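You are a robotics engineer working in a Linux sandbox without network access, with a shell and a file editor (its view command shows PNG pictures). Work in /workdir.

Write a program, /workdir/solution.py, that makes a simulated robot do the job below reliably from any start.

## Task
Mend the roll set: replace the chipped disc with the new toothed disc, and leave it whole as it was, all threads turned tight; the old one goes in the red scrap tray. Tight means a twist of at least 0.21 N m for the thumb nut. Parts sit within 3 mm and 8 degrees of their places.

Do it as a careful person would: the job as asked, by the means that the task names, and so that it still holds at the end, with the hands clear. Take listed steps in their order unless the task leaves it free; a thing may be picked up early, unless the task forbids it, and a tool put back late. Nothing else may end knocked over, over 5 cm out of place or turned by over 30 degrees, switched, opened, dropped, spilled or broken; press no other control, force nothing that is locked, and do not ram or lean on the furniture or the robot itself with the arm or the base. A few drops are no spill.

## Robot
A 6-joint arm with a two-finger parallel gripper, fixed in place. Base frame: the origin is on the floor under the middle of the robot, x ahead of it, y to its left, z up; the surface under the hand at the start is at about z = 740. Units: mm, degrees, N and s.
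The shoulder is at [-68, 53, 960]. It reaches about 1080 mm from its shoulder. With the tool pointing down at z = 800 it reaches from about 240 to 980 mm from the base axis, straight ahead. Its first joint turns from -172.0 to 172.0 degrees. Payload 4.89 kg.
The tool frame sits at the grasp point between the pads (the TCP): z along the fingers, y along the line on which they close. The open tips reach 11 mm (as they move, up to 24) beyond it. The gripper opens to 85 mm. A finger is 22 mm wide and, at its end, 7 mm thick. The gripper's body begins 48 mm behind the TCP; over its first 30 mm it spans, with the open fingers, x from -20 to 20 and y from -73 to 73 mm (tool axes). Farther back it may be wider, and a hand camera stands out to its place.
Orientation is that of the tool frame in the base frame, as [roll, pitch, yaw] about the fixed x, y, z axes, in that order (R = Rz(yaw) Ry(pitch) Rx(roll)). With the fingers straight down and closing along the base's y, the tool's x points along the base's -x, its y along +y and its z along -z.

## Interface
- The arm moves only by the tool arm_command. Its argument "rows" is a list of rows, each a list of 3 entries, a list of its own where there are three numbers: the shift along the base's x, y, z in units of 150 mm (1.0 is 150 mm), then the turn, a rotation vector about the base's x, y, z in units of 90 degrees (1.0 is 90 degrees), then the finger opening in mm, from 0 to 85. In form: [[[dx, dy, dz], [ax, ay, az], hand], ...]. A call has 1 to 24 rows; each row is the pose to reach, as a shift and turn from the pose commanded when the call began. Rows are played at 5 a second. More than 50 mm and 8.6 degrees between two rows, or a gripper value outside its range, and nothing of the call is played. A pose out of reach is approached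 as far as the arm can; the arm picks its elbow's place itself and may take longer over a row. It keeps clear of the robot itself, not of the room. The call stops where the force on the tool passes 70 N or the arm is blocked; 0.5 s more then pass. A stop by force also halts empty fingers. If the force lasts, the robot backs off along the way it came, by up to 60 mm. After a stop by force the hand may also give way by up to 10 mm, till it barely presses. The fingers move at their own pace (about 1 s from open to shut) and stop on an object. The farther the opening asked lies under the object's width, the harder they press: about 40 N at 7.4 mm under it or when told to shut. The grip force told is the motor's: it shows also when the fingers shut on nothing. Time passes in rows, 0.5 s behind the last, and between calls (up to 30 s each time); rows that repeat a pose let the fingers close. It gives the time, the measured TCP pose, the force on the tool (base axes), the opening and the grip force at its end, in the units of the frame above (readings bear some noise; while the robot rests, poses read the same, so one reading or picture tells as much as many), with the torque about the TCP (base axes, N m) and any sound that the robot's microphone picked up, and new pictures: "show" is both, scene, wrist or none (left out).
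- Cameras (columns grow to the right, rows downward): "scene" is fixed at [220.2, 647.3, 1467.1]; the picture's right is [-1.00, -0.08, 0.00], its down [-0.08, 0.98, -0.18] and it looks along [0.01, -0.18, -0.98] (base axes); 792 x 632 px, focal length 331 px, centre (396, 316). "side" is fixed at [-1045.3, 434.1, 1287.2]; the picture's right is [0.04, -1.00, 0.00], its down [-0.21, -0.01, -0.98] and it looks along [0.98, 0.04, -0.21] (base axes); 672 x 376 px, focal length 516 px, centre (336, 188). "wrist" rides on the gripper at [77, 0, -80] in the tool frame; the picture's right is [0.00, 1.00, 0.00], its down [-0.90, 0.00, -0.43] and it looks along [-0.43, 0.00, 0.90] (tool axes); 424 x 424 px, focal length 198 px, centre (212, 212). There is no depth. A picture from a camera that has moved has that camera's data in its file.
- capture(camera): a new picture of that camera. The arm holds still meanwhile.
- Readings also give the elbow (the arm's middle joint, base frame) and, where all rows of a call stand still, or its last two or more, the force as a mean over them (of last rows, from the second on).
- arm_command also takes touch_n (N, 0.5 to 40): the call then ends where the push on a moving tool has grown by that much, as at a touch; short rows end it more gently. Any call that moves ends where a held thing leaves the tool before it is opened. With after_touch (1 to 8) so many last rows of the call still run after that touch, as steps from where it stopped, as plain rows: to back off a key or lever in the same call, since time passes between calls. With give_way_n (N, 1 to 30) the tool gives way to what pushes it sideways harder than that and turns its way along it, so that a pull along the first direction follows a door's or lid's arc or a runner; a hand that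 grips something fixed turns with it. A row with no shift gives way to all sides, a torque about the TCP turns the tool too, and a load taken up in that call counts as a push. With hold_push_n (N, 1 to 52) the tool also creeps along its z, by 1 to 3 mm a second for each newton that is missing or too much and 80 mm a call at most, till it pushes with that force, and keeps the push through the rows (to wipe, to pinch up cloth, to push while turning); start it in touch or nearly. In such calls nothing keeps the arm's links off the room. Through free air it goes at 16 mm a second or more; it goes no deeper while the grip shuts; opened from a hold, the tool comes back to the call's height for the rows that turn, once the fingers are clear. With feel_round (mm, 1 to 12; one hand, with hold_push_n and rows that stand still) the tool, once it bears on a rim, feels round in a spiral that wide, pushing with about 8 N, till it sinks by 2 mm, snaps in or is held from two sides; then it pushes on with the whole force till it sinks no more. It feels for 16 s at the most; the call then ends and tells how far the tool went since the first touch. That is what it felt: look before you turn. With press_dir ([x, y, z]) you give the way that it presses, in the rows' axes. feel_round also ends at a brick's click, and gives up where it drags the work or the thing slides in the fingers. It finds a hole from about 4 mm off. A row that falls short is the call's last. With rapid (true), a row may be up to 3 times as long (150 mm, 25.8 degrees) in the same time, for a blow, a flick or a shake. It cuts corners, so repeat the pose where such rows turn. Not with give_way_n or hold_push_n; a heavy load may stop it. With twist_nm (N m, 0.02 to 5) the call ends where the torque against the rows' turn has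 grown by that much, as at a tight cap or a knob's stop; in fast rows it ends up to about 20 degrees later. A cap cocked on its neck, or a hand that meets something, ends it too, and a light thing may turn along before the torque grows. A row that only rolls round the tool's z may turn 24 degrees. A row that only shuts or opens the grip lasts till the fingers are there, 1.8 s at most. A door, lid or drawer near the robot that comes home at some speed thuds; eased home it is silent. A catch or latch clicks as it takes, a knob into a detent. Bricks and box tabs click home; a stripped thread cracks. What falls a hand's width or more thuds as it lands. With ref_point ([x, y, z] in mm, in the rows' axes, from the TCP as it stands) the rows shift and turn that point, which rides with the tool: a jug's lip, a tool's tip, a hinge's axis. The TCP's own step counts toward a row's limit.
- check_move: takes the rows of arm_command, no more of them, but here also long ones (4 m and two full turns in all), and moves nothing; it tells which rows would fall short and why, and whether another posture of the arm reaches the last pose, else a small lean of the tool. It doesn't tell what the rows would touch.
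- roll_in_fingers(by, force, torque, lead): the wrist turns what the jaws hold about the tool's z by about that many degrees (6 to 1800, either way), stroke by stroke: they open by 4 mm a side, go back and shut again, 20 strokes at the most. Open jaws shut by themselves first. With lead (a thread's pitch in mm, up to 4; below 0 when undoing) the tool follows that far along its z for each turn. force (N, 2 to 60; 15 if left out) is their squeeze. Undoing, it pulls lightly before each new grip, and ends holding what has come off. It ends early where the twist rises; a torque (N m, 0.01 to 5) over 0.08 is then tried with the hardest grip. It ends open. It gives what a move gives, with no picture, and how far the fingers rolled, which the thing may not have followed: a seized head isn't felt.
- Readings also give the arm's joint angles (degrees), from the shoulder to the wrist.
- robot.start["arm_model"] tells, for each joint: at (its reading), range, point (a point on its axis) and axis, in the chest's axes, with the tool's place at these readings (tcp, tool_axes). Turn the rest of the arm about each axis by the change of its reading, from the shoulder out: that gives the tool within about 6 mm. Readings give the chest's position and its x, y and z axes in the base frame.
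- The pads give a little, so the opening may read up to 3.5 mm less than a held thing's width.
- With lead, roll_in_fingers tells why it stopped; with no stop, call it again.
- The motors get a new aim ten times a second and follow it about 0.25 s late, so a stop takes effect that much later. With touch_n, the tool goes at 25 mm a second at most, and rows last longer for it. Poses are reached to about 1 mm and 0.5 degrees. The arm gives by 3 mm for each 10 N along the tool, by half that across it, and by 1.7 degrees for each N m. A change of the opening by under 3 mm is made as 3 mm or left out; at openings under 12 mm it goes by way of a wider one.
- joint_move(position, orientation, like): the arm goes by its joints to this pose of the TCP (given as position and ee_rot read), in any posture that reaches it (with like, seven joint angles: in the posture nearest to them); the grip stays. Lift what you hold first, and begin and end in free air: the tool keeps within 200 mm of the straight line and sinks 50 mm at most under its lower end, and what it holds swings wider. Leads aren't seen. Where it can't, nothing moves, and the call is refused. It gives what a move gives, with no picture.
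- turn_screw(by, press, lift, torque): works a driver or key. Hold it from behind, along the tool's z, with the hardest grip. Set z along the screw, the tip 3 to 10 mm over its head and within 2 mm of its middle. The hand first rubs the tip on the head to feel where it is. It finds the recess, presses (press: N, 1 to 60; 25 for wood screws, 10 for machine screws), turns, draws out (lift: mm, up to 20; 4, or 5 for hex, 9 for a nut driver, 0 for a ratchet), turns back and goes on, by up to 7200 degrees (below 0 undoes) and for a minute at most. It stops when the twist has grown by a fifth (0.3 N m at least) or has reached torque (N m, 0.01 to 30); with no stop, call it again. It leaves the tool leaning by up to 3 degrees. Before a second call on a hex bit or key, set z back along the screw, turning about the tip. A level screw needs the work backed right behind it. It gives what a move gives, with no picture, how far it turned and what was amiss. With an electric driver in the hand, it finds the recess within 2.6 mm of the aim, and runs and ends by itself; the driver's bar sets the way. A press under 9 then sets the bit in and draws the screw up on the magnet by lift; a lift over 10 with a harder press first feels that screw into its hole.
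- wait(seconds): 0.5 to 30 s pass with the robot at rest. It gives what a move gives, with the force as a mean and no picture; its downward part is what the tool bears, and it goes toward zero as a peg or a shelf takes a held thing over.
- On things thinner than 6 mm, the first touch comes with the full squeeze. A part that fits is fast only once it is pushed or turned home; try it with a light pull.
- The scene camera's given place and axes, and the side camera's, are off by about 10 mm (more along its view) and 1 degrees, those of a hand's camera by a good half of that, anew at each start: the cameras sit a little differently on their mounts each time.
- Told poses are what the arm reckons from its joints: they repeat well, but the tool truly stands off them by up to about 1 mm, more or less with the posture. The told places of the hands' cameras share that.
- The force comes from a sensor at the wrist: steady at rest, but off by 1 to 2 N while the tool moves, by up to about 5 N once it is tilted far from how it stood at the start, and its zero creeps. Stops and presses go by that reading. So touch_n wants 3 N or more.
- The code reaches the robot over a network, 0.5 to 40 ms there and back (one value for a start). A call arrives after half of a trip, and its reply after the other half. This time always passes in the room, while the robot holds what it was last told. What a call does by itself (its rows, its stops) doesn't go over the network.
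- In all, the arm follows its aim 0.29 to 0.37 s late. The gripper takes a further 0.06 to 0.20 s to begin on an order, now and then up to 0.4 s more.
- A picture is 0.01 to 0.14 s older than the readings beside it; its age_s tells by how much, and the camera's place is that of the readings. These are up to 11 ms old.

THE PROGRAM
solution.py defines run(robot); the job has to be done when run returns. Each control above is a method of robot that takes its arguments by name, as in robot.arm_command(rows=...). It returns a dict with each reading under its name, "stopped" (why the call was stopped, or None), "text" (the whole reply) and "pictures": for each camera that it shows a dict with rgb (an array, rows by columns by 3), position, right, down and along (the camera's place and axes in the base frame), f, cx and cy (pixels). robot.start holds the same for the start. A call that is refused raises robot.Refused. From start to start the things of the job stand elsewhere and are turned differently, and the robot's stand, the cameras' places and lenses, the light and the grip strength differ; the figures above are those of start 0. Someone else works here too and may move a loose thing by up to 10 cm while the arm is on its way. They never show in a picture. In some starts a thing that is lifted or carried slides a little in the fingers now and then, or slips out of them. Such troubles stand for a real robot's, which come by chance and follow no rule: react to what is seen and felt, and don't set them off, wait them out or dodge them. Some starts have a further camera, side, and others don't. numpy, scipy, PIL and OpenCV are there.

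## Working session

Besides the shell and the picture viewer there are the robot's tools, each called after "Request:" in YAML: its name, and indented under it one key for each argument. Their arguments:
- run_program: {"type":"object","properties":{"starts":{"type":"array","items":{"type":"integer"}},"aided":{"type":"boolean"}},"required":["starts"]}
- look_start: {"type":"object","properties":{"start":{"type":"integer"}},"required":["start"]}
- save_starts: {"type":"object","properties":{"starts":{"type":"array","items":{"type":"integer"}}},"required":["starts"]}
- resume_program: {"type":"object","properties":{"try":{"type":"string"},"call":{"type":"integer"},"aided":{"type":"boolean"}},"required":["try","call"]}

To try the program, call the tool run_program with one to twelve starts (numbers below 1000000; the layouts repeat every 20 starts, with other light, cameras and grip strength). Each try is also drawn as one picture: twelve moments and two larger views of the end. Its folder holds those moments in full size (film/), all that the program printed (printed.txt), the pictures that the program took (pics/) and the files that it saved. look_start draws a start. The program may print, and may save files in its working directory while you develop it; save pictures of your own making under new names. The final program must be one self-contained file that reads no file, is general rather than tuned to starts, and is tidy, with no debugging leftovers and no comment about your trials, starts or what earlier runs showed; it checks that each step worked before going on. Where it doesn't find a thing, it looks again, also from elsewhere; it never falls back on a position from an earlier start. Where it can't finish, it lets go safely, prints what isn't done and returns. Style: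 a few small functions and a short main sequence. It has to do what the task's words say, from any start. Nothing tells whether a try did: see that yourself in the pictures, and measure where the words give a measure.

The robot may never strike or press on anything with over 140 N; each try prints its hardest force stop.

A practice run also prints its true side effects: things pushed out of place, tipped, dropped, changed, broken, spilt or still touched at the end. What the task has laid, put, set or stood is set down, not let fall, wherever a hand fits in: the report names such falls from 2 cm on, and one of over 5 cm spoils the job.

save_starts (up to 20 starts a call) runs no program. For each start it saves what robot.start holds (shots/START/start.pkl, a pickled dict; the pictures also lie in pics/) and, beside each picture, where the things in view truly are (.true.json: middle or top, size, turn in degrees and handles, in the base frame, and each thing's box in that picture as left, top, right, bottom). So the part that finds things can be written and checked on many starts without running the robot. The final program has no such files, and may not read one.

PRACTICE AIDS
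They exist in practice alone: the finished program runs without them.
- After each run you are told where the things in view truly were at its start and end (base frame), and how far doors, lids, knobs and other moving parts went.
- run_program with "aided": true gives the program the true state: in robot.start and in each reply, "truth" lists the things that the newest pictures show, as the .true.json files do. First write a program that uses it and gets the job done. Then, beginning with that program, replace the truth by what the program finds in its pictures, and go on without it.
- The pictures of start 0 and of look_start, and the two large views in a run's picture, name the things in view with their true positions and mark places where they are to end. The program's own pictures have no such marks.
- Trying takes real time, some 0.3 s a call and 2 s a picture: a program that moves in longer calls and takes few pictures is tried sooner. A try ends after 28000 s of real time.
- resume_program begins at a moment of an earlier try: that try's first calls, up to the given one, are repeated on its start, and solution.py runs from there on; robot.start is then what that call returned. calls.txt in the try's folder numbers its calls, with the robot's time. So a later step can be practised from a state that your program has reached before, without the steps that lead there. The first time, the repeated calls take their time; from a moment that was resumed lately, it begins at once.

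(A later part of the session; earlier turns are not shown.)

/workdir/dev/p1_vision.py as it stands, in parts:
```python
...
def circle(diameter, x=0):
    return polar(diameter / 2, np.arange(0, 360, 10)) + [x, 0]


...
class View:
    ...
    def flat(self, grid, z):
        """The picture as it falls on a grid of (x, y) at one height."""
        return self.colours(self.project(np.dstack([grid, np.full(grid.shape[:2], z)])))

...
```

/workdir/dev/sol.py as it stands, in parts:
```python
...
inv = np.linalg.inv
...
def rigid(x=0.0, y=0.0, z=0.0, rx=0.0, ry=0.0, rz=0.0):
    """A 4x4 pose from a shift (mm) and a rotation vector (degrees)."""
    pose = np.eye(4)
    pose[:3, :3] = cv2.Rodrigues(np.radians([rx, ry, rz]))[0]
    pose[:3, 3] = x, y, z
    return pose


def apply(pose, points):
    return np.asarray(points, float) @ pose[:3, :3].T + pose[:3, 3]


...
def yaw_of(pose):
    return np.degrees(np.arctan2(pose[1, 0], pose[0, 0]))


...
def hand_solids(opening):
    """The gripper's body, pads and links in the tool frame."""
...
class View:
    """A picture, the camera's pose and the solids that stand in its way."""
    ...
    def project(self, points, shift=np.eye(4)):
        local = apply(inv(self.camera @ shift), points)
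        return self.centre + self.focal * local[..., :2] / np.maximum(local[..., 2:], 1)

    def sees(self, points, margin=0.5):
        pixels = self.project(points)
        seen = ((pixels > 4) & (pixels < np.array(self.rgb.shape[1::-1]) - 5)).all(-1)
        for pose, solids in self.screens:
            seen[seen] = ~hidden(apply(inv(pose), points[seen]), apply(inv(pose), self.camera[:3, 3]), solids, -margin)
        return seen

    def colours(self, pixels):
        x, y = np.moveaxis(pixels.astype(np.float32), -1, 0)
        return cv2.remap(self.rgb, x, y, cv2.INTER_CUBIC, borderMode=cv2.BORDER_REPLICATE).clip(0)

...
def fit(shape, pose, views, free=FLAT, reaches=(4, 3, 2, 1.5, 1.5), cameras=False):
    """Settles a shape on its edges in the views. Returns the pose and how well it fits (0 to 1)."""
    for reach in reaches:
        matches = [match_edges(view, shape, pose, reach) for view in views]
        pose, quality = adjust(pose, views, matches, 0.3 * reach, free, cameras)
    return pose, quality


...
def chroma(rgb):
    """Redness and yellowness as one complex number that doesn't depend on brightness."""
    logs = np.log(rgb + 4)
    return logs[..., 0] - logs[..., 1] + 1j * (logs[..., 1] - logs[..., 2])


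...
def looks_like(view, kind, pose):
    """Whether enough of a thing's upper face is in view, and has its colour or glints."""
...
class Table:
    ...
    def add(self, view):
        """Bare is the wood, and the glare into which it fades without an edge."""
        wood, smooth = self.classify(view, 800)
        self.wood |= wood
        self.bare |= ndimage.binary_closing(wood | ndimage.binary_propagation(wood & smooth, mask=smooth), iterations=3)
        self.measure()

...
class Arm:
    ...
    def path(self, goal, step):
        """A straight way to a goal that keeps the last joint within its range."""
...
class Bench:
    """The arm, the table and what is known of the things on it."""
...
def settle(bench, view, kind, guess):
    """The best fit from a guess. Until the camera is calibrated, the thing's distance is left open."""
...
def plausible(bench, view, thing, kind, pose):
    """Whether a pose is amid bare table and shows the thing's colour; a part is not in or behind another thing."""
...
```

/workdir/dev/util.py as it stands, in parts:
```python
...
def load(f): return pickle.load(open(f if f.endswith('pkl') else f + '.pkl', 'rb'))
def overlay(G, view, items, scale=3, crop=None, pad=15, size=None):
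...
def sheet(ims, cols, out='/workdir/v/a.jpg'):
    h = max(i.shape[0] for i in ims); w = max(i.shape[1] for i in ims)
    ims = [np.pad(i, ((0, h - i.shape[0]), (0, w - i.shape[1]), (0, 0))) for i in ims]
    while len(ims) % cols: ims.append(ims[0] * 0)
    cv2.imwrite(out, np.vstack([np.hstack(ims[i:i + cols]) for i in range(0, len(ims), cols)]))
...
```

Request:
run_program:
  starts: [500,501,502,503,504,505,506,507,508,509]

```text
start 500: the program ran to its end; ended at 774 s after 438 calls; force stops 0; side effects: none; picture: runs/024_start500/film.png
truly, at the start (base frame, mm): roll frame middle [584.0, 381.0, 792.0], turned -14.0 degrees; drive gear middle [565.0, 386.0, 761.0], turned -14.0 degrees; drive gear middle [604.0, 376.0, 761.0], turned -4.0 degrees; toothed disc middle [565.0, 386.0, 771.0], turned -14.0 degrees; toothed disc middle [649.0, 651.0, 745.0], turned -56.0 degrees; toothed disc middle [565.0, 386.0, 791.0], turned -14.0 degrees; bearing plate middle [584.0, 381.0, 810.0], turned -14.0 degrees; hand crank middle [558.0, 360.0, 842.0], turned -14.0 degrees; thumb nut middle [511.0, 400.0, 814.0], turned -14.0 degrees; thumb nut middle [658.0, 362.0, 814.0], turned -14.0 degrees; chipped disc middle [604.0, 376.0, 781.0], turned -4.0 degrees; red scrap tray top [802.0, 464.0, 744.0], turned -19.0 degrees
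truly, at the end (base frame, mm): roll frame middle [584.0, 381.0, 792.0], turned -14.0 degrees; drive gear middle [565.0, 386.0, 761.0], turned -14.0 degrees; toothed disc middle [565.0, 386.0, 771.0], turned -14.0 degrees; toothed disc middle [603.0, 376.0, 781.0], turned 56.0 degrees; toothed disc middle [564.0, 386.0, 791.0], turned -14.0 degrees; bearing plate middle [584.0, 381.0, 810.0], turned -15.0 degrees; hand crank middle [558.0, 360.0, 842.0], turned -14.0 degrees; thumb nut middle [511.0, 400.0, 814.0], turned 53.0 degrees; thumb nut middle [658.0, 362.0, 814.0], turned 47.0 degrees; chipped disc middle [802.0, 466.0, 749.0], turned -148.0 degrees; red scrap tray top [802.0, 464.0, 744.0], turned -19.0 degrees; scrap tray middle [802.0, 464.0, 752.0], turned -19.0 degrees

start 501: the program ran to its end; ended at 765 s after 443 calls; force stops 0; side effects: none; picture: runs/024_start501/film.png
truly, at the start (base frame, mm): roll frame middle [544.0, 613.0, 792.0], turned -34.0 degrees; drive gear middle [527.0, 624.0, 761.0], turned -34.0 degrees; drive gear middle [561.0, 602.0, 761.0], turned -24.0 degrees; toothed disc middle [527.0, 624.0, 771.0], turned -34.0 degrees; spacing collar middle [527.0, 624.0, 781.0], turned -34.0 degrees; toothed disc middle [468.0, 799.0, 745.0], turned 121.0 degrees; toothed disc middle [527.0, 624.0, 791.0], turned -34.0 degrees; bearing plate middle [544.0, 613.0, 810.0], turned -34.0 degrees; hand crank middle [512.0, 601.0, 842.0], turned -34.0 degrees; thumb nut middle [481.0, 655.0, 814.0], turned -34.0 degrees; thumb nut middle [607.0, 571.0, 814.0], turned -34.0 degrees; chipped disc middle [561.0, 602.0, 781.0], turned -24.0 degrees; red scrap tray top [675.0, 429.0, 744.0], turned -27.0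 degrees; scrap tray middle [675.0, 429.0, 752.0], turned -27.0 degrees
truly, at the end (base frame, mm): roll frame middle [544.0, 613.0, 792.0], turned -34.0 degrees; drive gear middle [528.0, 624.0, 761.0], turned -34.0 degrees; drive gear middle [561.0, 602.0, 761.0], turned -24.0 degrees; toothed disc middle [528.0, 624.0, 771.0], turned -34.0 degrees; spacing collar middle [528.0, 624.0, 781.0], turned -34.0 degrees; toothed disc middle [561.0, 602.0, 781.0], turned -144.0 degrees; toothed disc middle [528.0, 625.0, 791.0], turned -34.0 degrees; bearing plate middle [545.0, 613.0, 810.0], turned -34.0 degrees; hand crank middle [512.0, 601.0, 842.0], turned -34.0 degrees; thumb nut middle [481.0, 655.0, 814.0], turned -35.0 degrees; thumb nut middle [607.0, 571.0, 814.0], turned -25.0 degrees; chipped disc middle [677.0, 429.0, 749.0], turned -145.0 degrees; scrap tray middle [675.0, 429.0, 752.0], turned -27.0 degrees; leaflet middle [611.0, 902.0, 873.0], turned -50.0 degrees
new disc: it had to be taken with a leaning hand; trying again

start 502: the program ran to its end; ended at 861 s after 446 calls; force stops 0; side effects: none; picture: runs/024_start502/film.png
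truly, at the start (base frame, mm): roll frame middle [357.0, 520.0, 792.0], turned 14.0 degrees; drive gear middle [338.0, 516.0, 761.0], turned 14.0 degrees; drive gear middle [377.0, 525.0, 761.0], turned 24.0 degrees; toothed disc middle [338.0, 516.0, 771.0], turned 14.0 degrees; spacing collar middle [338.0, 516.0, 781.0], turned 14.0 degrees; toothed disc middle [322.0, 716.0, 745.0], turned 43.0 degrees; toothed disc middle [338.0, 516.0, 791.0], turned 14.0 degrees; bearing plate middle [357.0, 520.0, 810.0], turned 14.0 degrees; hand crank middle [344.0, 489.0, 842.0], turned 14.0 degrees; thumb nut middle [284.0, 502.0, 814.0], turned 14.0 degrees; thumb nut middle [431.0, 538.0, 814.0], turned 14.0 degrees; chipped disc middle [377.0, 525.0, 781.0], turned 24.0 degrees; red scrap tray top [617.0, 263.0, 744.0], turned -10.0 degrees; scrap tray middle [617.0, 263.0, 752.0], turned -10.0 degrees
truly, at the end (base frame, mm): roll frame middle [357.0, 520.0, 792.0], turned 14.0 degrees; drive gear middle [338.0, 515.0, 761.0], turned 14.0 degrees; drive gear middle [377.0, 525.0, 761.0], turned 24.0 degrees; toothed disc middle [338.0, 515.0, 771.0], turned 14.0 degrees; spacing collar middle [338.0, 515.0, 781.0], turned 14.0 degrees; toothed disc middle [377.0, 525.0, 781.0], turned -156.0 degrees; toothed disc middle [338.0, 515.0, 791.0], turned 14.0 degrees; bearing plate middle [357.0, 519.0, 810.0], turned 14.0 degrees; hand crank middle [344.0, 488.0, 842.0], turned 14.0 degrees; thumb nut middle [283.0, 502.0, 814.0], turned -3.0 degrees; thumb nut middle [431.0, 538.0, 814.0], turned 62.0 degrees; chipped disc middle [614.0, 264.0, 749.0], turned -154.0 degrees; red scrap tray top [617.0, 263.0, 744.0], turned -10.0 degrees; leaflet middle [533.0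, 829.0, 873.0], turned -48.0 degrees; scrap tray middle [617.0, 263.0, 752.0], turned -10.0 degrees
spacing collar: it is no longer where it was; trying again

start 503: the program ran to its end; ended at 809 s after 444 calls; force stops 0; side effects: none; picture: runs/024_start503/film.png
truly, at the start (base frame, mm): roll frame middle [527.0, 541.0, 792.0], turned -9.0 degrees; drive gear middle [507.0, 544.0, 761.0], turned -9.0 degrees; drive gear middle [547.0, 539.0, 761.0], turned 1.0 degrees; toothed disc middle [507.0, 544.0, 771.0], turned -9.0 degrees; toothed disc middle [345.0, 514.0, 745.0], turned 152.0 degrees; toothed disc middle [507.0, 544.0, 791.0], turned -9.0 degrees; bearing plate middle [527.0, 541.0, 810.0], turned -9.0 degrees; hand crank middle [503.0, 517.0, 842.0], turned -8.0 degrees; thumb nut middle [452.0, 553.0, 814.0], turned -9.0 degrees; thumb nut middle [602.0, 530.0, 814.0], turned -9.0 degrees; chipped disc middle [547.0, 539.0, 781.0], turned 1.0 degrees; red scrap tray top [666.0, 373.0, 744.0], turned -12.0 degrees; scrap tray middle [666.0, 373.0, 752.0], turned -12.0 degrees
truly, at the end (base frame, mm): roll frame middle [527.0, 542.0, 792.0], turned -9.0 degrees; drive gear middle [507.0, 545.0, 761.0], turned -9.0 degrees; drive gear middle [547.0, 539.0, 761.0], turned 2.0 degrees; toothed disc middle [507.0, 545.0, 771.0], turned -9.0 degrees; toothed disc middle [547.0, 539.0, 781.0], turned 1.0 degrees; toothed disc middle [507.0, 545.0, 791.0], turned -8.0 degrees; bearing plate middle [527.0, 542.0, 810.0], turned -9.0 degrees; hand crank middle [503.0, 517.0, 842.0], turned -9.0 degrees; thumb nut middle [452.0, 553.0, 814.0], turned 54.0 degrees; thumb nut middle [602.0, 530.0, 814.0], turned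 58.0 degrees; chipped disc middle [667.0, 370.0, 749.0], turned -148.0 degrees; red scrap tray top [667.0, 373.0, 744.0], turned -12.0 degrees; leaflet middle [610.0, 796.0, 873.0], turned -41.0 degrees; scrap tray middle [667.0, 373.0, 752.0], turned -12.0 degrees
upper disc: it has slid in the fingers; trying again

start 504: the program ran to its end; ended at 901 s after 502 calls; force stops 0; side effects: none; picture: runs/024_start504/film.png
truly, at the start (base frame, mm): roll frame middle [502.0, 648.0, 792.0], turned -42.0 degrees; drive gear middle [487.0, 661.0, 761.0], turned -42.0 degrees; drive gear middle [517.0, 635.0, 761.0], turned -32.0 degrees; toothed disc middle [487.0, 661.0, 771.0], turned -42.0 degrees; spacing collar middle [517.0, 635.0, 771.0], turned -32.0 degrees; spacing collar middle [487.0, 661.0, 781.0], turned -42.0 degrees; toothed disc middle [354.0, 563.0, 745.0], turned 69.0 degrees; toothed disc middle [487.0, 661.0, 791.0], turned -42.0 degrees; bearing plate middle [502.0, 648.0, 810.0], turned -42.0 degrees; hand crank middle [469.0, 641.0, 842.0], turned -42.0 degrees; thumb nut middle [445.0, 699.0, 814.0], turned -42.0 degrees; thumb nut middle [559.0, 598.0, 814.0], turned -42.0 degrees; chipped disc middle [517.0, 635.0, 781.0], turned -32.0 degrees; red scrap tray top [597.0, 454.0, 744.0], turned -40.0 degrees; scrap tray middle [597.0, 454.0, 752.0], turned -40.0 degrees
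truly, at the end (base frame, mm): roll frame middle [502.0, 649.0, 792.0], turned -43.0 degrees; drive gear middle [488.0, 662.0, 761.0], turned -43.0 degrees; drive gear middle [517.0, 635.0, 761.0], turned -33.0 degrees; toothed disc middle [488.0, 662.0, 771.0], turned -43.0 degrees; spacing collar middle [517.0, 635.0, 771.0], turned -33.0 degrees; spacing collar middle [488.0, 662.0, 781.0], turned -43.0 degrees; toothed disc middle [517.0, 635.0, 781.0], turned -152.0 degrees; toothed disc middle [488.0, 662.0, 791.0], turned -43.0 degrees; bearing plate middle [503.0, 649.0, 810.0], turned -43.0 degrees; hand crank middle [469.0, 642.0, 842.0], turned -43.0 degrees; thumb nut middle [446.0, 700.0, 814.0], turned -46.0 degrees; thumb nut middle [558.0, 597.0, 814.0], turned -46.0 degrees; chipped disc middle [598.0, 453.0, 749.0], turned -140.0 degrees; red scrap tray top [597.0, 454.0, 744.0], turned -40.0 degrees; leaflet middle [694.0, 848.0, 873.0], turned -41.0 degrees; scrap tray middle [597.0, 454.0, 752.0], turned -40.0 degrees
spacing collar: it slipped from the fingers; trying again
bearing plate: it has slid in the fingers; trying again
bearing plate: it does not go onto its seat; trying again

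start 505: the program ran to its end; ended at 772 s after 431 calls; force stops 0; side effects: none; picture: runs/024_start505/film.png
truly, at the start (base frame, mm): roll frame middle [427.0, 606.0, 792.0], turned -77.0 degrees; drive gear middle [423.0, 626.0, 761.0], turned -77.0 degrees; drive gear middle [432.0, 587.0, 761.0], turned -67.0 degrees; toothed disc middle [423.0, 626.0, 771.0], turned -77.0 degrees; spacing collar middle [432.0, 587.0, 771.0], turned -67.0 degrees; spacing collar middle [423.0, 626.0, 781.0], turned -77.0 degrees; toothed disc middle [239.0, 585.0, 745.0], turned 96.0 degrees; toothed disc middle [423.0, 626.0, 791.0], turned -77.0 degrees; spacing collar middle [432.0, 587.0, 791.0], turned -67.0 degrees; bearing plate middle [427.0, 606.0, 810.0], turned -77.0 degrees; hand crank middle [396.0, 619.0, 842.0], turned -77.0 degrees; thumb nut middle [410.0, 680.0, 814.0], turned -77.0 degrees; thumb nut middle [445.0, 532.0, 814.0], turned -77.0 degrees; chipped disc middle [432.0, 587.0, 781.0], turned -67.0 degrees; red scrap tray top [605.0, 473.0, 744.0], turned -36.0 degrees
truly, at the end (base frame, mm): roll frame middle [427.0, 606.0, 792.0], turned -77.0 degrees; drive gear middle [422.0, 625.0, 761.0], turned -77.0 degrees; drive gear middle [431.0, 586.0, 761.0], turned -67.0 degrees; toothed disc middle [422.0, 625.0, 771.0], turned -77.0 degrees; spacing collar middle [431.0, 586.0, 771.0], turned -67.0 degrees; spacing collar middle [422.0, 625.0, 781.0], turned -77.0 degrees; toothed disc middle [431.0, 586.0, 781.0], turned 113.0 degrees; toothed disc middle [422.0, 625.0, 791.0], turned -137.0 degrees; spacing collar middle [431.0, 586.0, 791.0], turned -66.0 degrees; bearing plate middle [427.0, 606.0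, 810.0], turned -77.0 degrees; hand crank middle [396.0, 619.0, 842.0], turned -77.0 degrees; thumb nut middle [410.0, 680.0, 814.0], turned -133.0 degrees; thumb nut middle [444.0, 532.0, 814.0], turned -137.0 degrees; chipped disc middle [606.0, 472.0, 749.0], turned -139.0 degrees; red scrap tray top [606.0, 473.0, 744.0], turned -36.0 degrees; leaflet middle [593.0, 761.0, 873.0], turned -47.0 degrees

start 506: the program ran to its end; ended at 817 s after 455 calls; force stops 0; side effects: none; picture: runs/024_start506/film.png
truly, at the start (base frame, mm): roll frame middle [384.0, 387.0, 792.0], turned -25.0 degrees; drive gear middle [366.0, 395.0, 761.0], turned -25.0 degrees; drive gear middle [402.0, 378.0, 761.0], turned -15.0 degrees; toothed disc middle [366.0, 395.0, 771.0], turned -25.0 degrees; toothed disc middle [275.0, 656.0, 745.0], turned 87.0 degrees; toothed disc middle [366.0, 395.0, 791.0], turned -25.0 degrees; bearing plate middle [384.0, 387.0, 810.0], turned -25.0 degrees; hand crank middle [354.0, 370.0, 842.0], turned -25.0 degrees; thumb nut middle [315.0, 419.0, 814.0], turned -25.0 degrees; thumb nut middle [453.0, 355.0, 814.0], turned -25.0 degrees; chipped disc middle [402.0, 378.0, 781.0], turned -15.0 degrees; red scrap tray top [728.0, 518.0, 744.0], turned -48.0 degrees
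truly, at the end (base frame, mm): roll frame middle [384.0, 386.0, 792.0], turned -25.0 degrees; drive gear middle [365.0, 395.0, 761.0], turned -25.0 degrees; drive gear middle [402.0, 378.0, 761.0], turned -15.0 degrees; toothed disc middle [365.0, 395.0, 771.0], turned -25.0 degrees; toothed disc middle [402.0, 378.0, 781.0], turned 165.0 degrees; toothed disc middle [365.0, 395.0, 791.0], turned -85.0 degrees; bearing plate middle [384.0, 386.0, 810.0], turned -25.0 degrees; hand crank middle [354.0, 370.0, 842.0], turned -25.0 degrees; thumb nut middle [315.0, 418.0, 814.0], turned 58.0 degrees; thumb nut middle [453.0, 354.0, 814.0], turned 5.0 degrees; chipped disc middle [730.0, 519.0, 749.0], turned -137.0 degrees; red scrap tray top [728.0, 518.0, 744.0], turned -48.0 degrees; leaflet middle [537.0, 769.0, 873.0], turned -43.0 degrees; scrap tray middle [728.0, 518.0, 752.0], turned -48.0 degrees
spacing collar: it slipped from the fingers; trying again

start 507: the program ran to its end; ended at 1194 s after 141 calls; force stops 0; side effects: none; picture: runs/024_start507/film.png
truly, at the start (base frame, mm): roll frame middle [509.0, 599.0, 792.0], turned -85.0 degrees; drive gear middle [507.0, 619.0, 761.0], turned -85.0 degrees; drive gear middle [510.0, 580.0, 761.0], turned -75.0 degrees; toothed disc middle [507.0, 619.0, 771.0], turned -85.0 degrees; toothed disc middle [351.0, 457.0, 745.0], turned -60.0 degrees; toothed disc middle [507.0, 619.0, 791.0], turned -85.0 degrees; bearing plate middle [509.0, 599.0, 810.0], turned -85.0 degrees; hand crank middle [480.0, 617.0, 842.0], turned -85.0 degrees; thumb nut middle [503.0, 675.0, 814.0], turned -85.0 degrees; thumb nut middle [515.0, 524.0, 814.0], turned -85.0 degrees; chipped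 disc middle [510.0, 579.0, 781.0], turned -75.0 degrees; red scrap tray top [629.0, 388.0, 744.0], turned -48.0 degrees; scrap tray middle [629.0, 388.0, 752.0], turned -48.0 degrees; leaflet middle [646.0, 779.0, 873.0], turned -48.0 degrees
truly, at the end (base frame, mm): roll frame middle [509.0, 599.0, 792.0], turned -85.0 degrees; drive gear middle [507.0, 619.0, 761.0], turned -85.0 degrees; drive gear middle [510.0, 580.0, 761.0], turned -75.0 degrees; toothed disc middle [507.0, 619.0, 771.0], turned -85.0 degrees; toothed disc middle [351.0, 457.0, 745.0], turned -60.0 degrees; toothed disc middle [507.0, 619.0, 791.0], turned -85.0 degrees; bearing plate middle [509.0, 599.0, 810.0], turned -85.0 degrees; hand crank middle [480.0, 617.0, 842.0], turned -85.0 degrees; thumb nut middle [503.0, 675.0, 814.0], turned -85.0 degrees; thumb nut middle [515.0, 524.0, 814.0], turned -85.0 degrees; chipped disc middle [510.0, 579.0, 781.0], turned -75.0 degrees; red scrap tray top [629.0, 388.0, 744.0], turned -48.0 degrees; leaflet middle [646.0, 779.0, 873.0], turned -48.0 degrees; scrap tray middle [629.0, 388.0, 752.0], turned -48.0 degrees
the roll frame is not seen from close by; looking again
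the roll frame is not seen from close by; looking again
the roll frame is not seen from close by; looking again
Stopped: the things on the table could not be measured. Not done: park the hand crank, park the left thumb nut, park the right thumb nut, park the bearing plate, park the upper disc, park the spacing collar, scrap the chipped disc, install the new disc, install the spacing collar, install the upper disc, install the bearing plate, install the right thumb nut, install the left thumb nut, install the hand crank

start 508: the program ran to its end; ended at 744 s after 428 calls; force stops 0; side effects: none; picture: runs/024_start508/film.png
truly, at the start (base frame, mm): roll frame middle [560.0, 532.0, 792.0], turned -89.0 degrees; drive gear middle [560.0, 552.0, 761.0], turned -89.0 degrees; drive gear middle [561.0, 512.0, 761.0], turned -79.0 degrees; toothed disc middle [560.0, 552.0, 771.0], turned -89.0 degrees; spacing collar middle [561.0, 512.0, 771.0], turned -79.0 degrees; spacing collar middle [560.0, 552.0, 781.0], turned -89.0 degrees; toothed disc middle [377.0, 629.0, 745.0], turned -90.0 degrees; toothed disc middle [560.0, 552.0, 791.0], turned -89.0 degrees; spacing collar middle [561.0, 512.0, 791.0], turned -79.0 degrees; bearing plate middle [560.0, 532.0, 810.0], turned -89.0 degrees; hand crank middle [532.0, 551.0, 842.0], turned -89.0 degrees; thumb nut middle [558.0, 608.0, 814.0], turned -89.0 degrees; thumb nut middle [562.0, 456.0, 814.0], turned -89.0 degrees; chipped disc middle [561.0, 512.0, 781.0], turned -79.0 degrees; red scrap tray top [716.0, 390.0, 744.0], turned -25.0 degrees
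truly, at the end (base frame, mm): roll frame middle [560.0, 532.0, 792.0], turned -89.0 degrees; drive gear middle [560.0, 552.0, 761.0], turned -89.0 degrees; drive gear middle [561.0, 512.0, 761.0], turned -79.0 degrees; toothed disc middle [560.0, 552.0, 771.0], turned -89.0 degrees; spacing collar middle [561.0, 512.0, 771.0], turned -79.0 degrees; spacing collar middle [560.0, 552.0, 781.0], turned -89.0 degrees; toothed disc middle [561.0, 512.0, 781.0], turned -19.0 degrees; toothed disc middle [560.0, 552.0, 791.0], turned -88.0 degrees; spacing collar middle [561.0, 512.0, 791.0], turned -18.0 degrees; bearing plate middle [561.0, 532.0, 810.0], turned -89.0 degrees; hand crank middle [532.0, 551.0, 842.0], turned -89.0 degrees; thumb nut middle [559.0, 608.0, 814.0], turned -71.0 degrees; thumb nut middle [562.0, 456.0, 814.0], turned -116.0 degrees; chipped disc middle [718.0, 388.0, 749.0], turned -150.0 degrees; red scrap tray top [716.0, 390.0, 744.0], turned -25.0 degrees; leaflet middle [619.0, 810.0, 873.0], turned -43.0 degrees

start 509: the program ran to its end; ended at 901 s after 518 calls; force stops 0; side effects: none; picture: runs/024_start509/film.png
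truly, at the start (base frame, mm): roll frame middle [539.0, 318.0, 792.0], turned -33.0 degrees; drive gear middle [522.0, 329.0, 761.0], turned -33.0 degrees; drive gear middle [556.0, 307.0, 761.0], turned -23.0 degrees; toothed disc middle [522.0, 329.0, 771.0], turned -33.0 degrees; toothed disc middle [334.0, 546.0, 745.0], turned 77.0 degrees; bearing plate middle [539.0, 318.0, 810.0], turned -33.0 degrees; hand crank middle [508.0, 306.0, 842.0], turned -33.0 degrees; thumb nut middle [475.0, 359.0, 814.0], turned -33.0 degrees; thumb nut middle [603.0, 277.0, 814.0], turned -33.0 degrees; chipped disc middle [556.0, 307.0, 781.0], turned -23.0 degrees; red scrap tray top [683.0, 436.0, 744.0], turned -46.0 degrees
truly, at the end (base frame, mm): roll frame middle [539.0, 318.0, 792.0], turned -33.0 degrees; drive gear middle [522.0, 329.0, 761.0], turned -33.0 degrees; drive gear middle [556.0, 307.0, 761.0], turned -23.0 degrees; toothed disc middle [522.0, 329.0, 771.0], turned -33.0 degrees; toothed disc middle [556.0, 307.0, 781.0], turned 157.0 degrees; toothed disc middle [522.0, 328.0, 791.0], turned -33.0 degrees; bearing plate middle [540.0, 318.0, 810.0], turned -33.0 degrees; hand crank middle [694.0, 144.0, 760.0], turned -77.0 degrees; thumb nut middle [475.0, 359.0, 814.0], turned 52.0 degrees; thumb nut middle [603.0, 277.0, 814.0], turned 6.0 degrees; chipped disc middle [683.0, 436.0, 749.0], turned -145.0 degrees; red scrap tray top [683.0, 436.0, 744.0], turned -46.0 degrees; scrap tray middle [683.0, 436.0, 752.0], turned -46.0 degrees
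hand crank: it is no longer where it was; trying again
hand crank: it is no longer where it was; trying again
hand crank: it is no longer where it was; trying again
hand crank: it is no longer where it was; trying again
hand crank: it is no longer where it was; trying again
hand crank: it is no longer where it was; trying again
hand crank: it is no longer where it was; trying again
hand crank: it is no longer where it was; trying again
hand crank: it is no longer where it was; trying again
hand crank: it is no longer where it was; trying again
Stopped: the hand crank could not be moved. Not done: install the hand crank
```

```bash
cd /workdir/runs; ls 024_start507; ls 024_start507/pics | head -12; ls 024_start507/pics | wc -l;  head -30 024_start507/calls.txt | cut -c1-200; ls 024_start509/pics | tail -12; cat 024_start507/pics/$(ls 024_start507/pics | grep json | sed -n 5p)
```

```text
calls.txt
film
film.png
pics
printed.txt
solution.py
000_scene.json
000_scene.png
000_side.json
000_side.png
000_wrist.json
000_wrist.png
002_wrist.json
002_wrist.png
004_wrist.json
004_wrist.png
007_wrist.json
007_wrist.png
144
1 3.5 s arm_command
2 3.5 s capture
3 4.7 s arm_command
4 4.7 s capture
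5 6.3 s arm_command
6 6.3 s capture
7 39.9 s arm_command
8 40.0 s capture
9 60.7 s arm_command
10 60.7 s capture
11 79.3 s arm_command
12 79.3 s capture
13 98.9 s arm_command
14 98.9 s capture
15 119.0 s arm_command
16 119.1 s capture
17 121.1 s arm_command
18 121.1 s capture
19 123.3 s arm_command
20 123.3 s capture
21 156.9 s arm_command
22 156.9 s capture
23 177.0 s arm_command
24 177.0 s capture
25 195.2 s arm_command
26 195.2 s capture
27 214.6 s arm_command
28 214.6 s capture
29 233.7 s arm_command
30 233.7 s capture
547_wrist.json
547_wrist.png
550_wrist.json
550_wrist.png
554_wrist.json
554_wrist.png
556_wrist.json
556_wrist.png
558_wrist.json
558_wrist.png
561_wrist.json
561_wrist.png
{"position": [81.1, 562.1, 1209.6], "right": [-0.9995, 0.0326, 0.0025], "down": [0.0306, 0.9029, 0.4286], "along": [0.0118, 0.4285, -0.9035], "f": 198.3, "cx": 212.0, "cy": 212.0, "age_s": 0.038}
```

View /workdir/runs/024_start507/film.png

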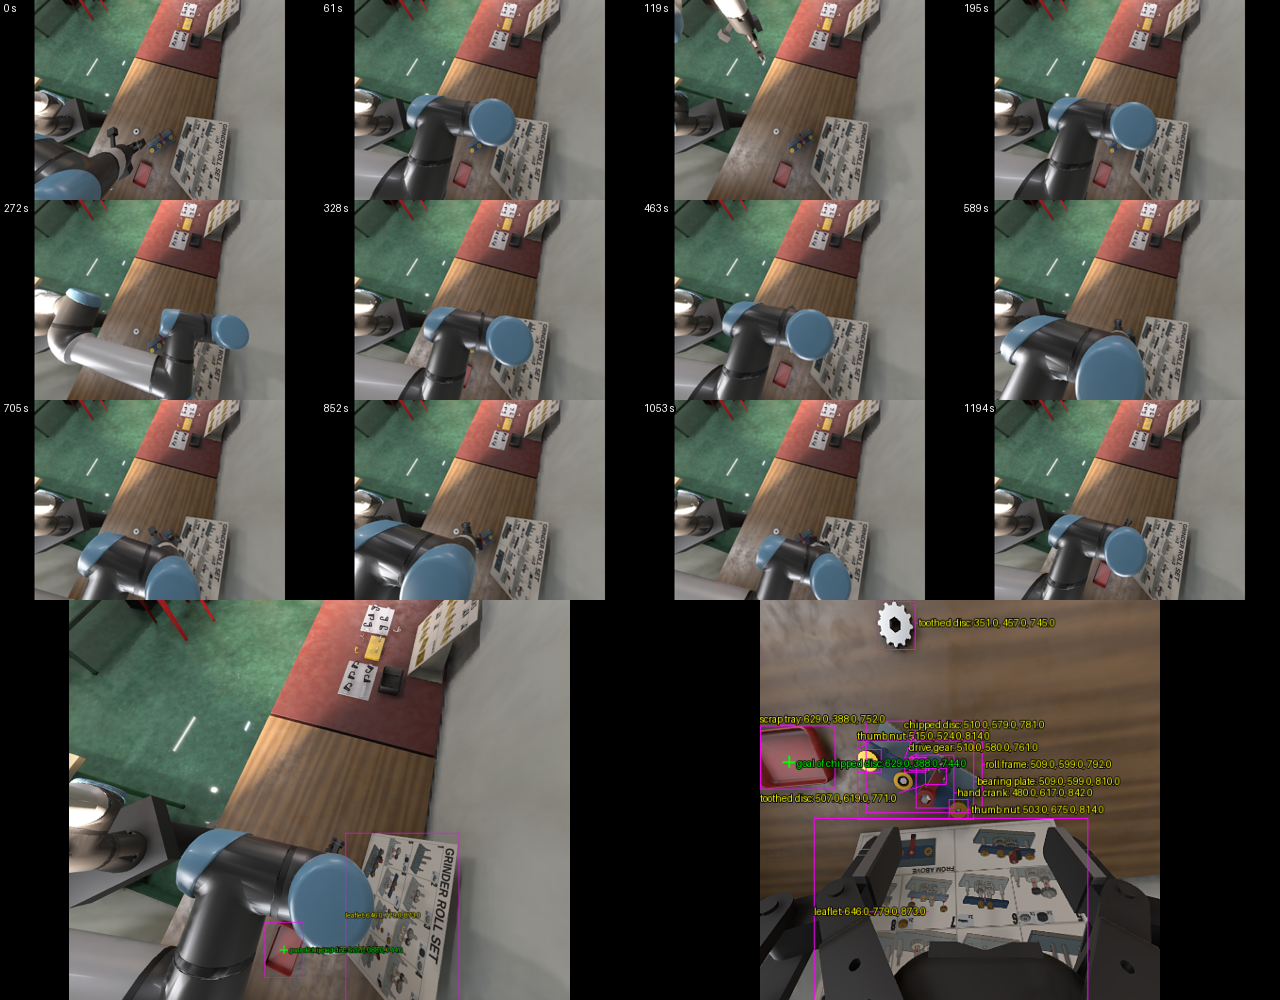

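```bash
cd /workdir/dev; cat > pv.py <<'E'
from util import *
import sol as G, json, glob, types, os
def pic(run,n,cam='wrist'):
    f=f'/workdir/runs/{run}/pics/{n:03d}_{cam}'; p=json.load(open(f+'.json')); p['rgb']=cv2.imread(f+'.png')[:,:,::-1].copy(); return p
def nums(run): return sorted(int(os.path.basename(f)[:3]) for f in glob.glob(f'/workdir/runs/{run}/pics/*_wrist.png'))
def bench(run):
    st={'pictures':{c:pic(run,0,c) for c in('scene','wrist')},'position':[128,516,1023],'ee_rot':[180,0,180]}
    return G.Bench(types.SimpleNamespace(start=st))
def view(b,run,n,width=85):
    v=G.View(pic(run,n),b.arm.balance); v.tool=v.camera@G.inv(G.HAND_CAMERA); v.camera=v.tool@b.arm.mount; v.screens=[(v.tool,G.hand_solids(width))]; return v
E
cat > t49.py <<'E'
from pv import *
run='024_start507'; b=bench(run); N=nums(run); print(N[:14], b.arm.balance); ims=[]
T=G.rigid(509,599,740,rz=-85); k=b.frame.kind
for n in N[1:14]:
    v=view(b,run,n)
    if v.tool[2,3]>1100: b.table.add(v)
for n in N[1:14]:
    v=view(b,run,n); p,q=G.settle(b,v,k,T); face=G.apply(p,k.face); seen=v.sees(face)
    rgb=np.median(v.colours(v.project(face[seen])[None])[0],0) if seen.any() else np.zeros(3)
    print(n,np.round(v.tool[:3,3]),round(G.yaw_of(v.tool)),'q %.2f'%q,np.round([*p[:3,3],G.yaw_of(p)],1),rgb.round(),np.round(G.chroma(rgb),2),G.looks_like(v,k,p),G.plausible(b,v,b.frame,k,p),'q6 %.2f'%G.fit(k.shape,p,[v],range(6))[1])
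    if len(ims)<8: ims.append(overlay(G,v,[(k.shape,p)],size=480) if seen.any() else v.rgb[:,:,::-1].astype('u1'))
sheet(ims,4)
E
python3 t49.py
```

```text
[0, 2, 4, 7, 10, 13, 16, 19, 22, 24, 26, 29, 32, 35] [0.9639669  1.00446461 1.03544279]
2 [  16.  638. 1129.] -86 q 0.60 [528.7 593.8 723.9 -84.8] [52. 63. 71.] (-0.17-0.11j) False False q6 0.64
4 [  83.  639. 1129.] -92 q 0.40 [529.8 596.5 717.1 -85.4] [44. 52. 58.] (-0.15-0.1j) True False q6 0.45
7 [ -51.  630. 1129.] -80 q 0.00 [525.4 600.4 725.9 -85. ] [0. 0. 0.] 0j False False q6 0.00
10 [456. 789. 985.] 22 q 0.23 [512.  605.3 752.4 -85.4] [94. 88. 91.] (0.07-0.04j) True False q6 0.25
13 [ 394.  670. 1031.] -127 q 0.25 [508.5 597.3 740.  -84.8] [66. 69. 74.] (-0.05-0.06j) True False q6 0.30
16 [ 404.  673. 1029.] -75 q 0.37 [503.9 598.8 738.8  94.9] [65. 73. 78.] (-0.11-0.06j) True False q6 0.37
19 [ 412.  676. 1026.] -174 q 0.35 [491.8 604.9 767.5 -85.6] [74. 80. 87.] (-0.08-0.07j) True False q6 0.34
22 [  -2.  632. 1134.] -89 q 0.61 [529.2 594.9 722.2 -84.4] [50. 61. 68.] (-0.18-0.11j) False False q6 0.60
24 [  70.  635. 1133.] -95 q 0.46 [519.7 594.1 728.9 -84.3] [42. 49. 53.] (-0.14-0.08j) True False q6 0.45
26 [ -60.  627. 1132.] -82 q 0.00 [525.8 600.5 725.8 -85. ] [0. 0. 0.] 0j False False q6 0.00
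29 [452. 790. 987.] 20 q 0.22 [511.4 606.7 754.5 -85.2] [107.  98.  93.] (0.09+0.05j) True False q6 0.25
32 [ 389.  665. 1033.] -128 q 0.27 [507.5 598.1 740.4 -84. ] [62. 69. 70.] (-0.09-0.03j) True False q6 0.36
35 [ 401.  670. 1030.] -76 q 0.36 [503.8 599.1 738.6 -85. ] [62. 72. 81.] (-0.15-0.11j) True False q6 0.38
```

View /workdir/v/a.jpg

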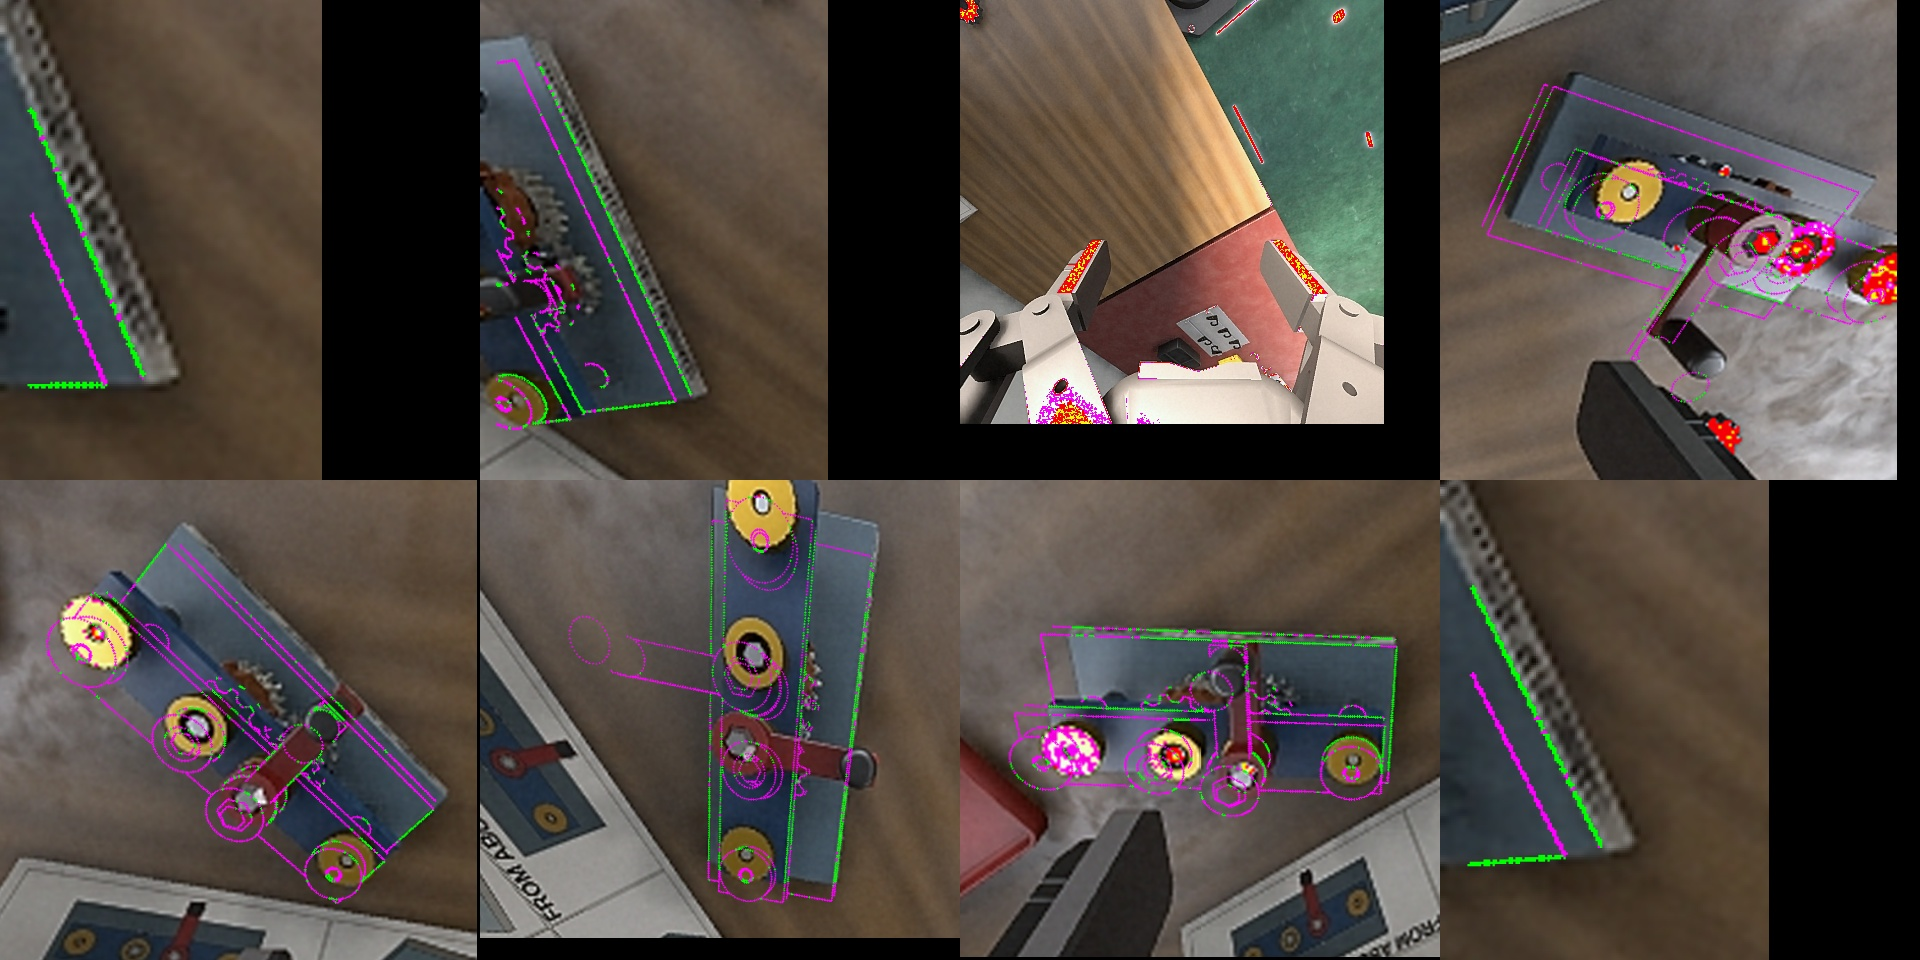

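```bash
cd /workdir/dev; cat > t50.py <<'E'
from pv import *
run=sys.argv[1]; b=bench(run); N=nums(run); T=b.table
def draw(v):
    im=v.flat(T.GRID,740).clip(0,255)[:,:,::-1].astype('u1').copy(); o=im.copy(); o[~T.wood]=o[~T.wood]*0.5+np.array([120,0,120])*0.5
    o[abs(T.depth)<3]=(0,255,0); return [x[200:520,120:520][::-1] for x in (im,o)]
ims=draw(G.View(pic(run,0,'scene')))
for n in N[1:4]:
    v=view(b,run,n); T.add(v); ims+=draw(v)
sheet([cv2.resize(i,None,fx=1.2,fy=1.2) for i in ims],4)
E
python3 t50.py 024_start507
```

```text
(no output)
```

View /workdir/v/a.jpg

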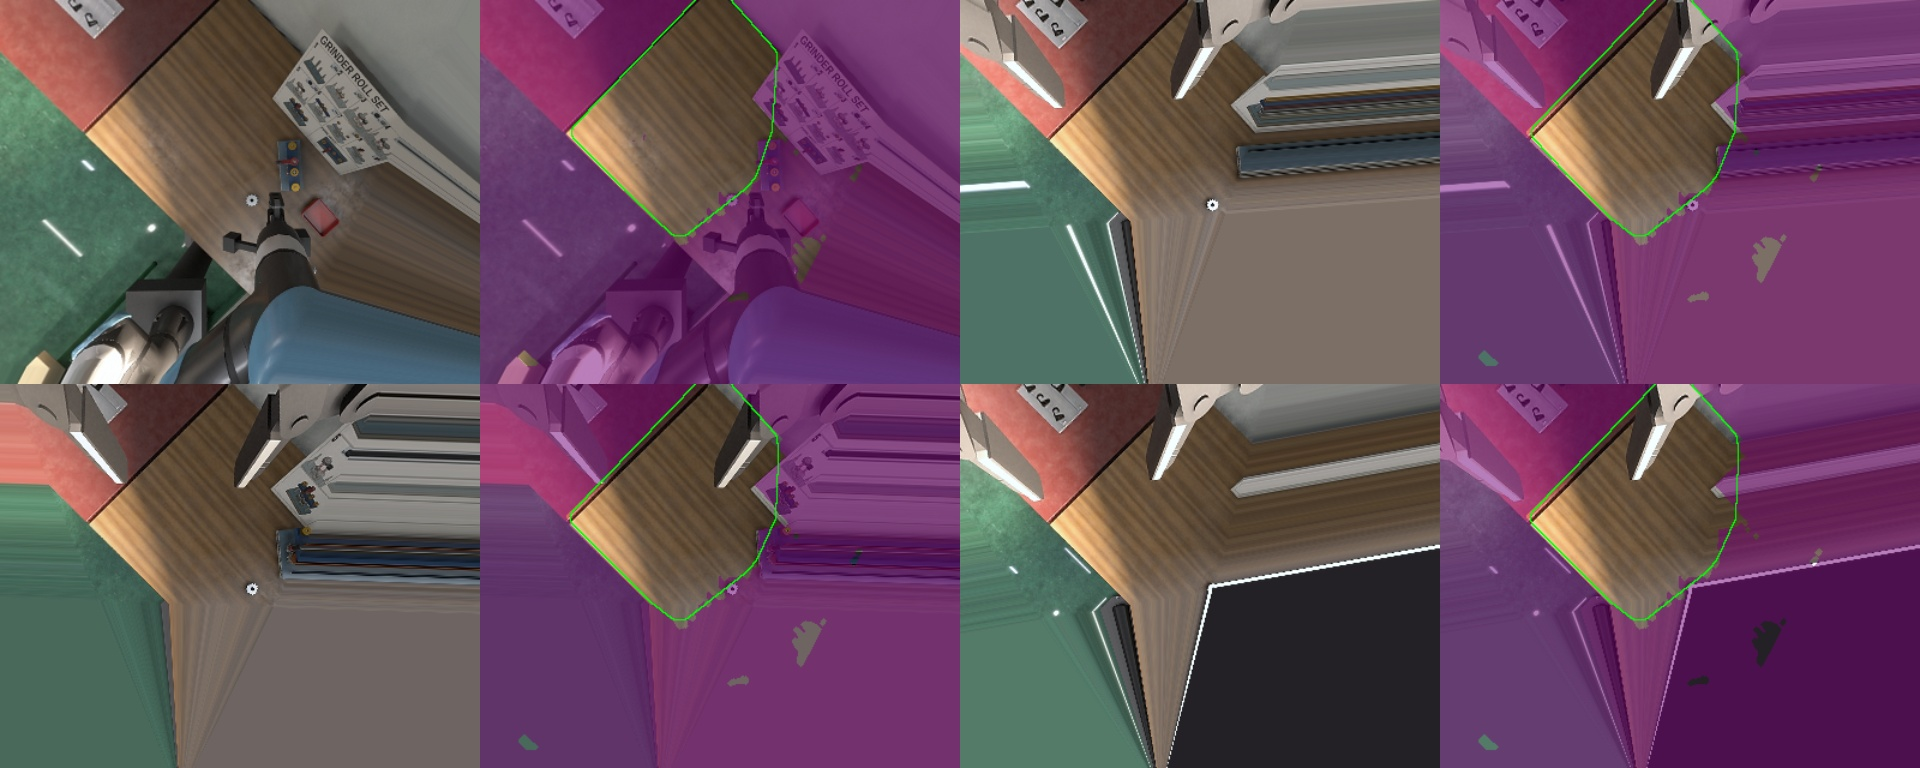

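```bash
cd /workdir/dev; cat > t51.py <<'E'
from pv import *
runs=[r for r in sorted(os.listdir('../runs')) if r[:3] in sys.argv[1].split(',')]
ims=[]
for run in runs:
    b=bench(run); T=b.table; N=nums(run); sv=G.View(pic(run,0,'scene')); st=[]
    for n in N[1:8]:
        v=view(b,run,n)
        if v.tool[2,3]<1100: break
        T.add(v); st.append(v.tool[:2,3])
    o=sv.flat(T.GRID,740).clip(0,255)[:,:,::-1].astype('u1').copy()
    o[~T.bare&~T.wood]=o[~T.bare&~T.wood]*0.4+np.array([120,0,120])*0.5; m=T.bare&~T.wood; o[m]=o[m]*0.5+np.array([255,255,0])*0.4
    o[abs(T.depth)<4]=(0,255,0)
    for s in st: cv2.circle(o,tuple(((s+1300)/5).astype(int)),3,(0,0,255),-1)
    o=o[150:520,170:520][::-1].copy(); cv2.putText(o,run,(5,360),0,0.5,(255,255,255)); ims.append(cv2.resize(o,None,fx=0.8,fy=0.8,interpolation=cv2.INTER_AREA))
sheet(ims,7)
E
time python3 t51.py 021,022,023,024
```

```text
real	0m31.801s
user	0m55.382s
sys	0m1.594s
```

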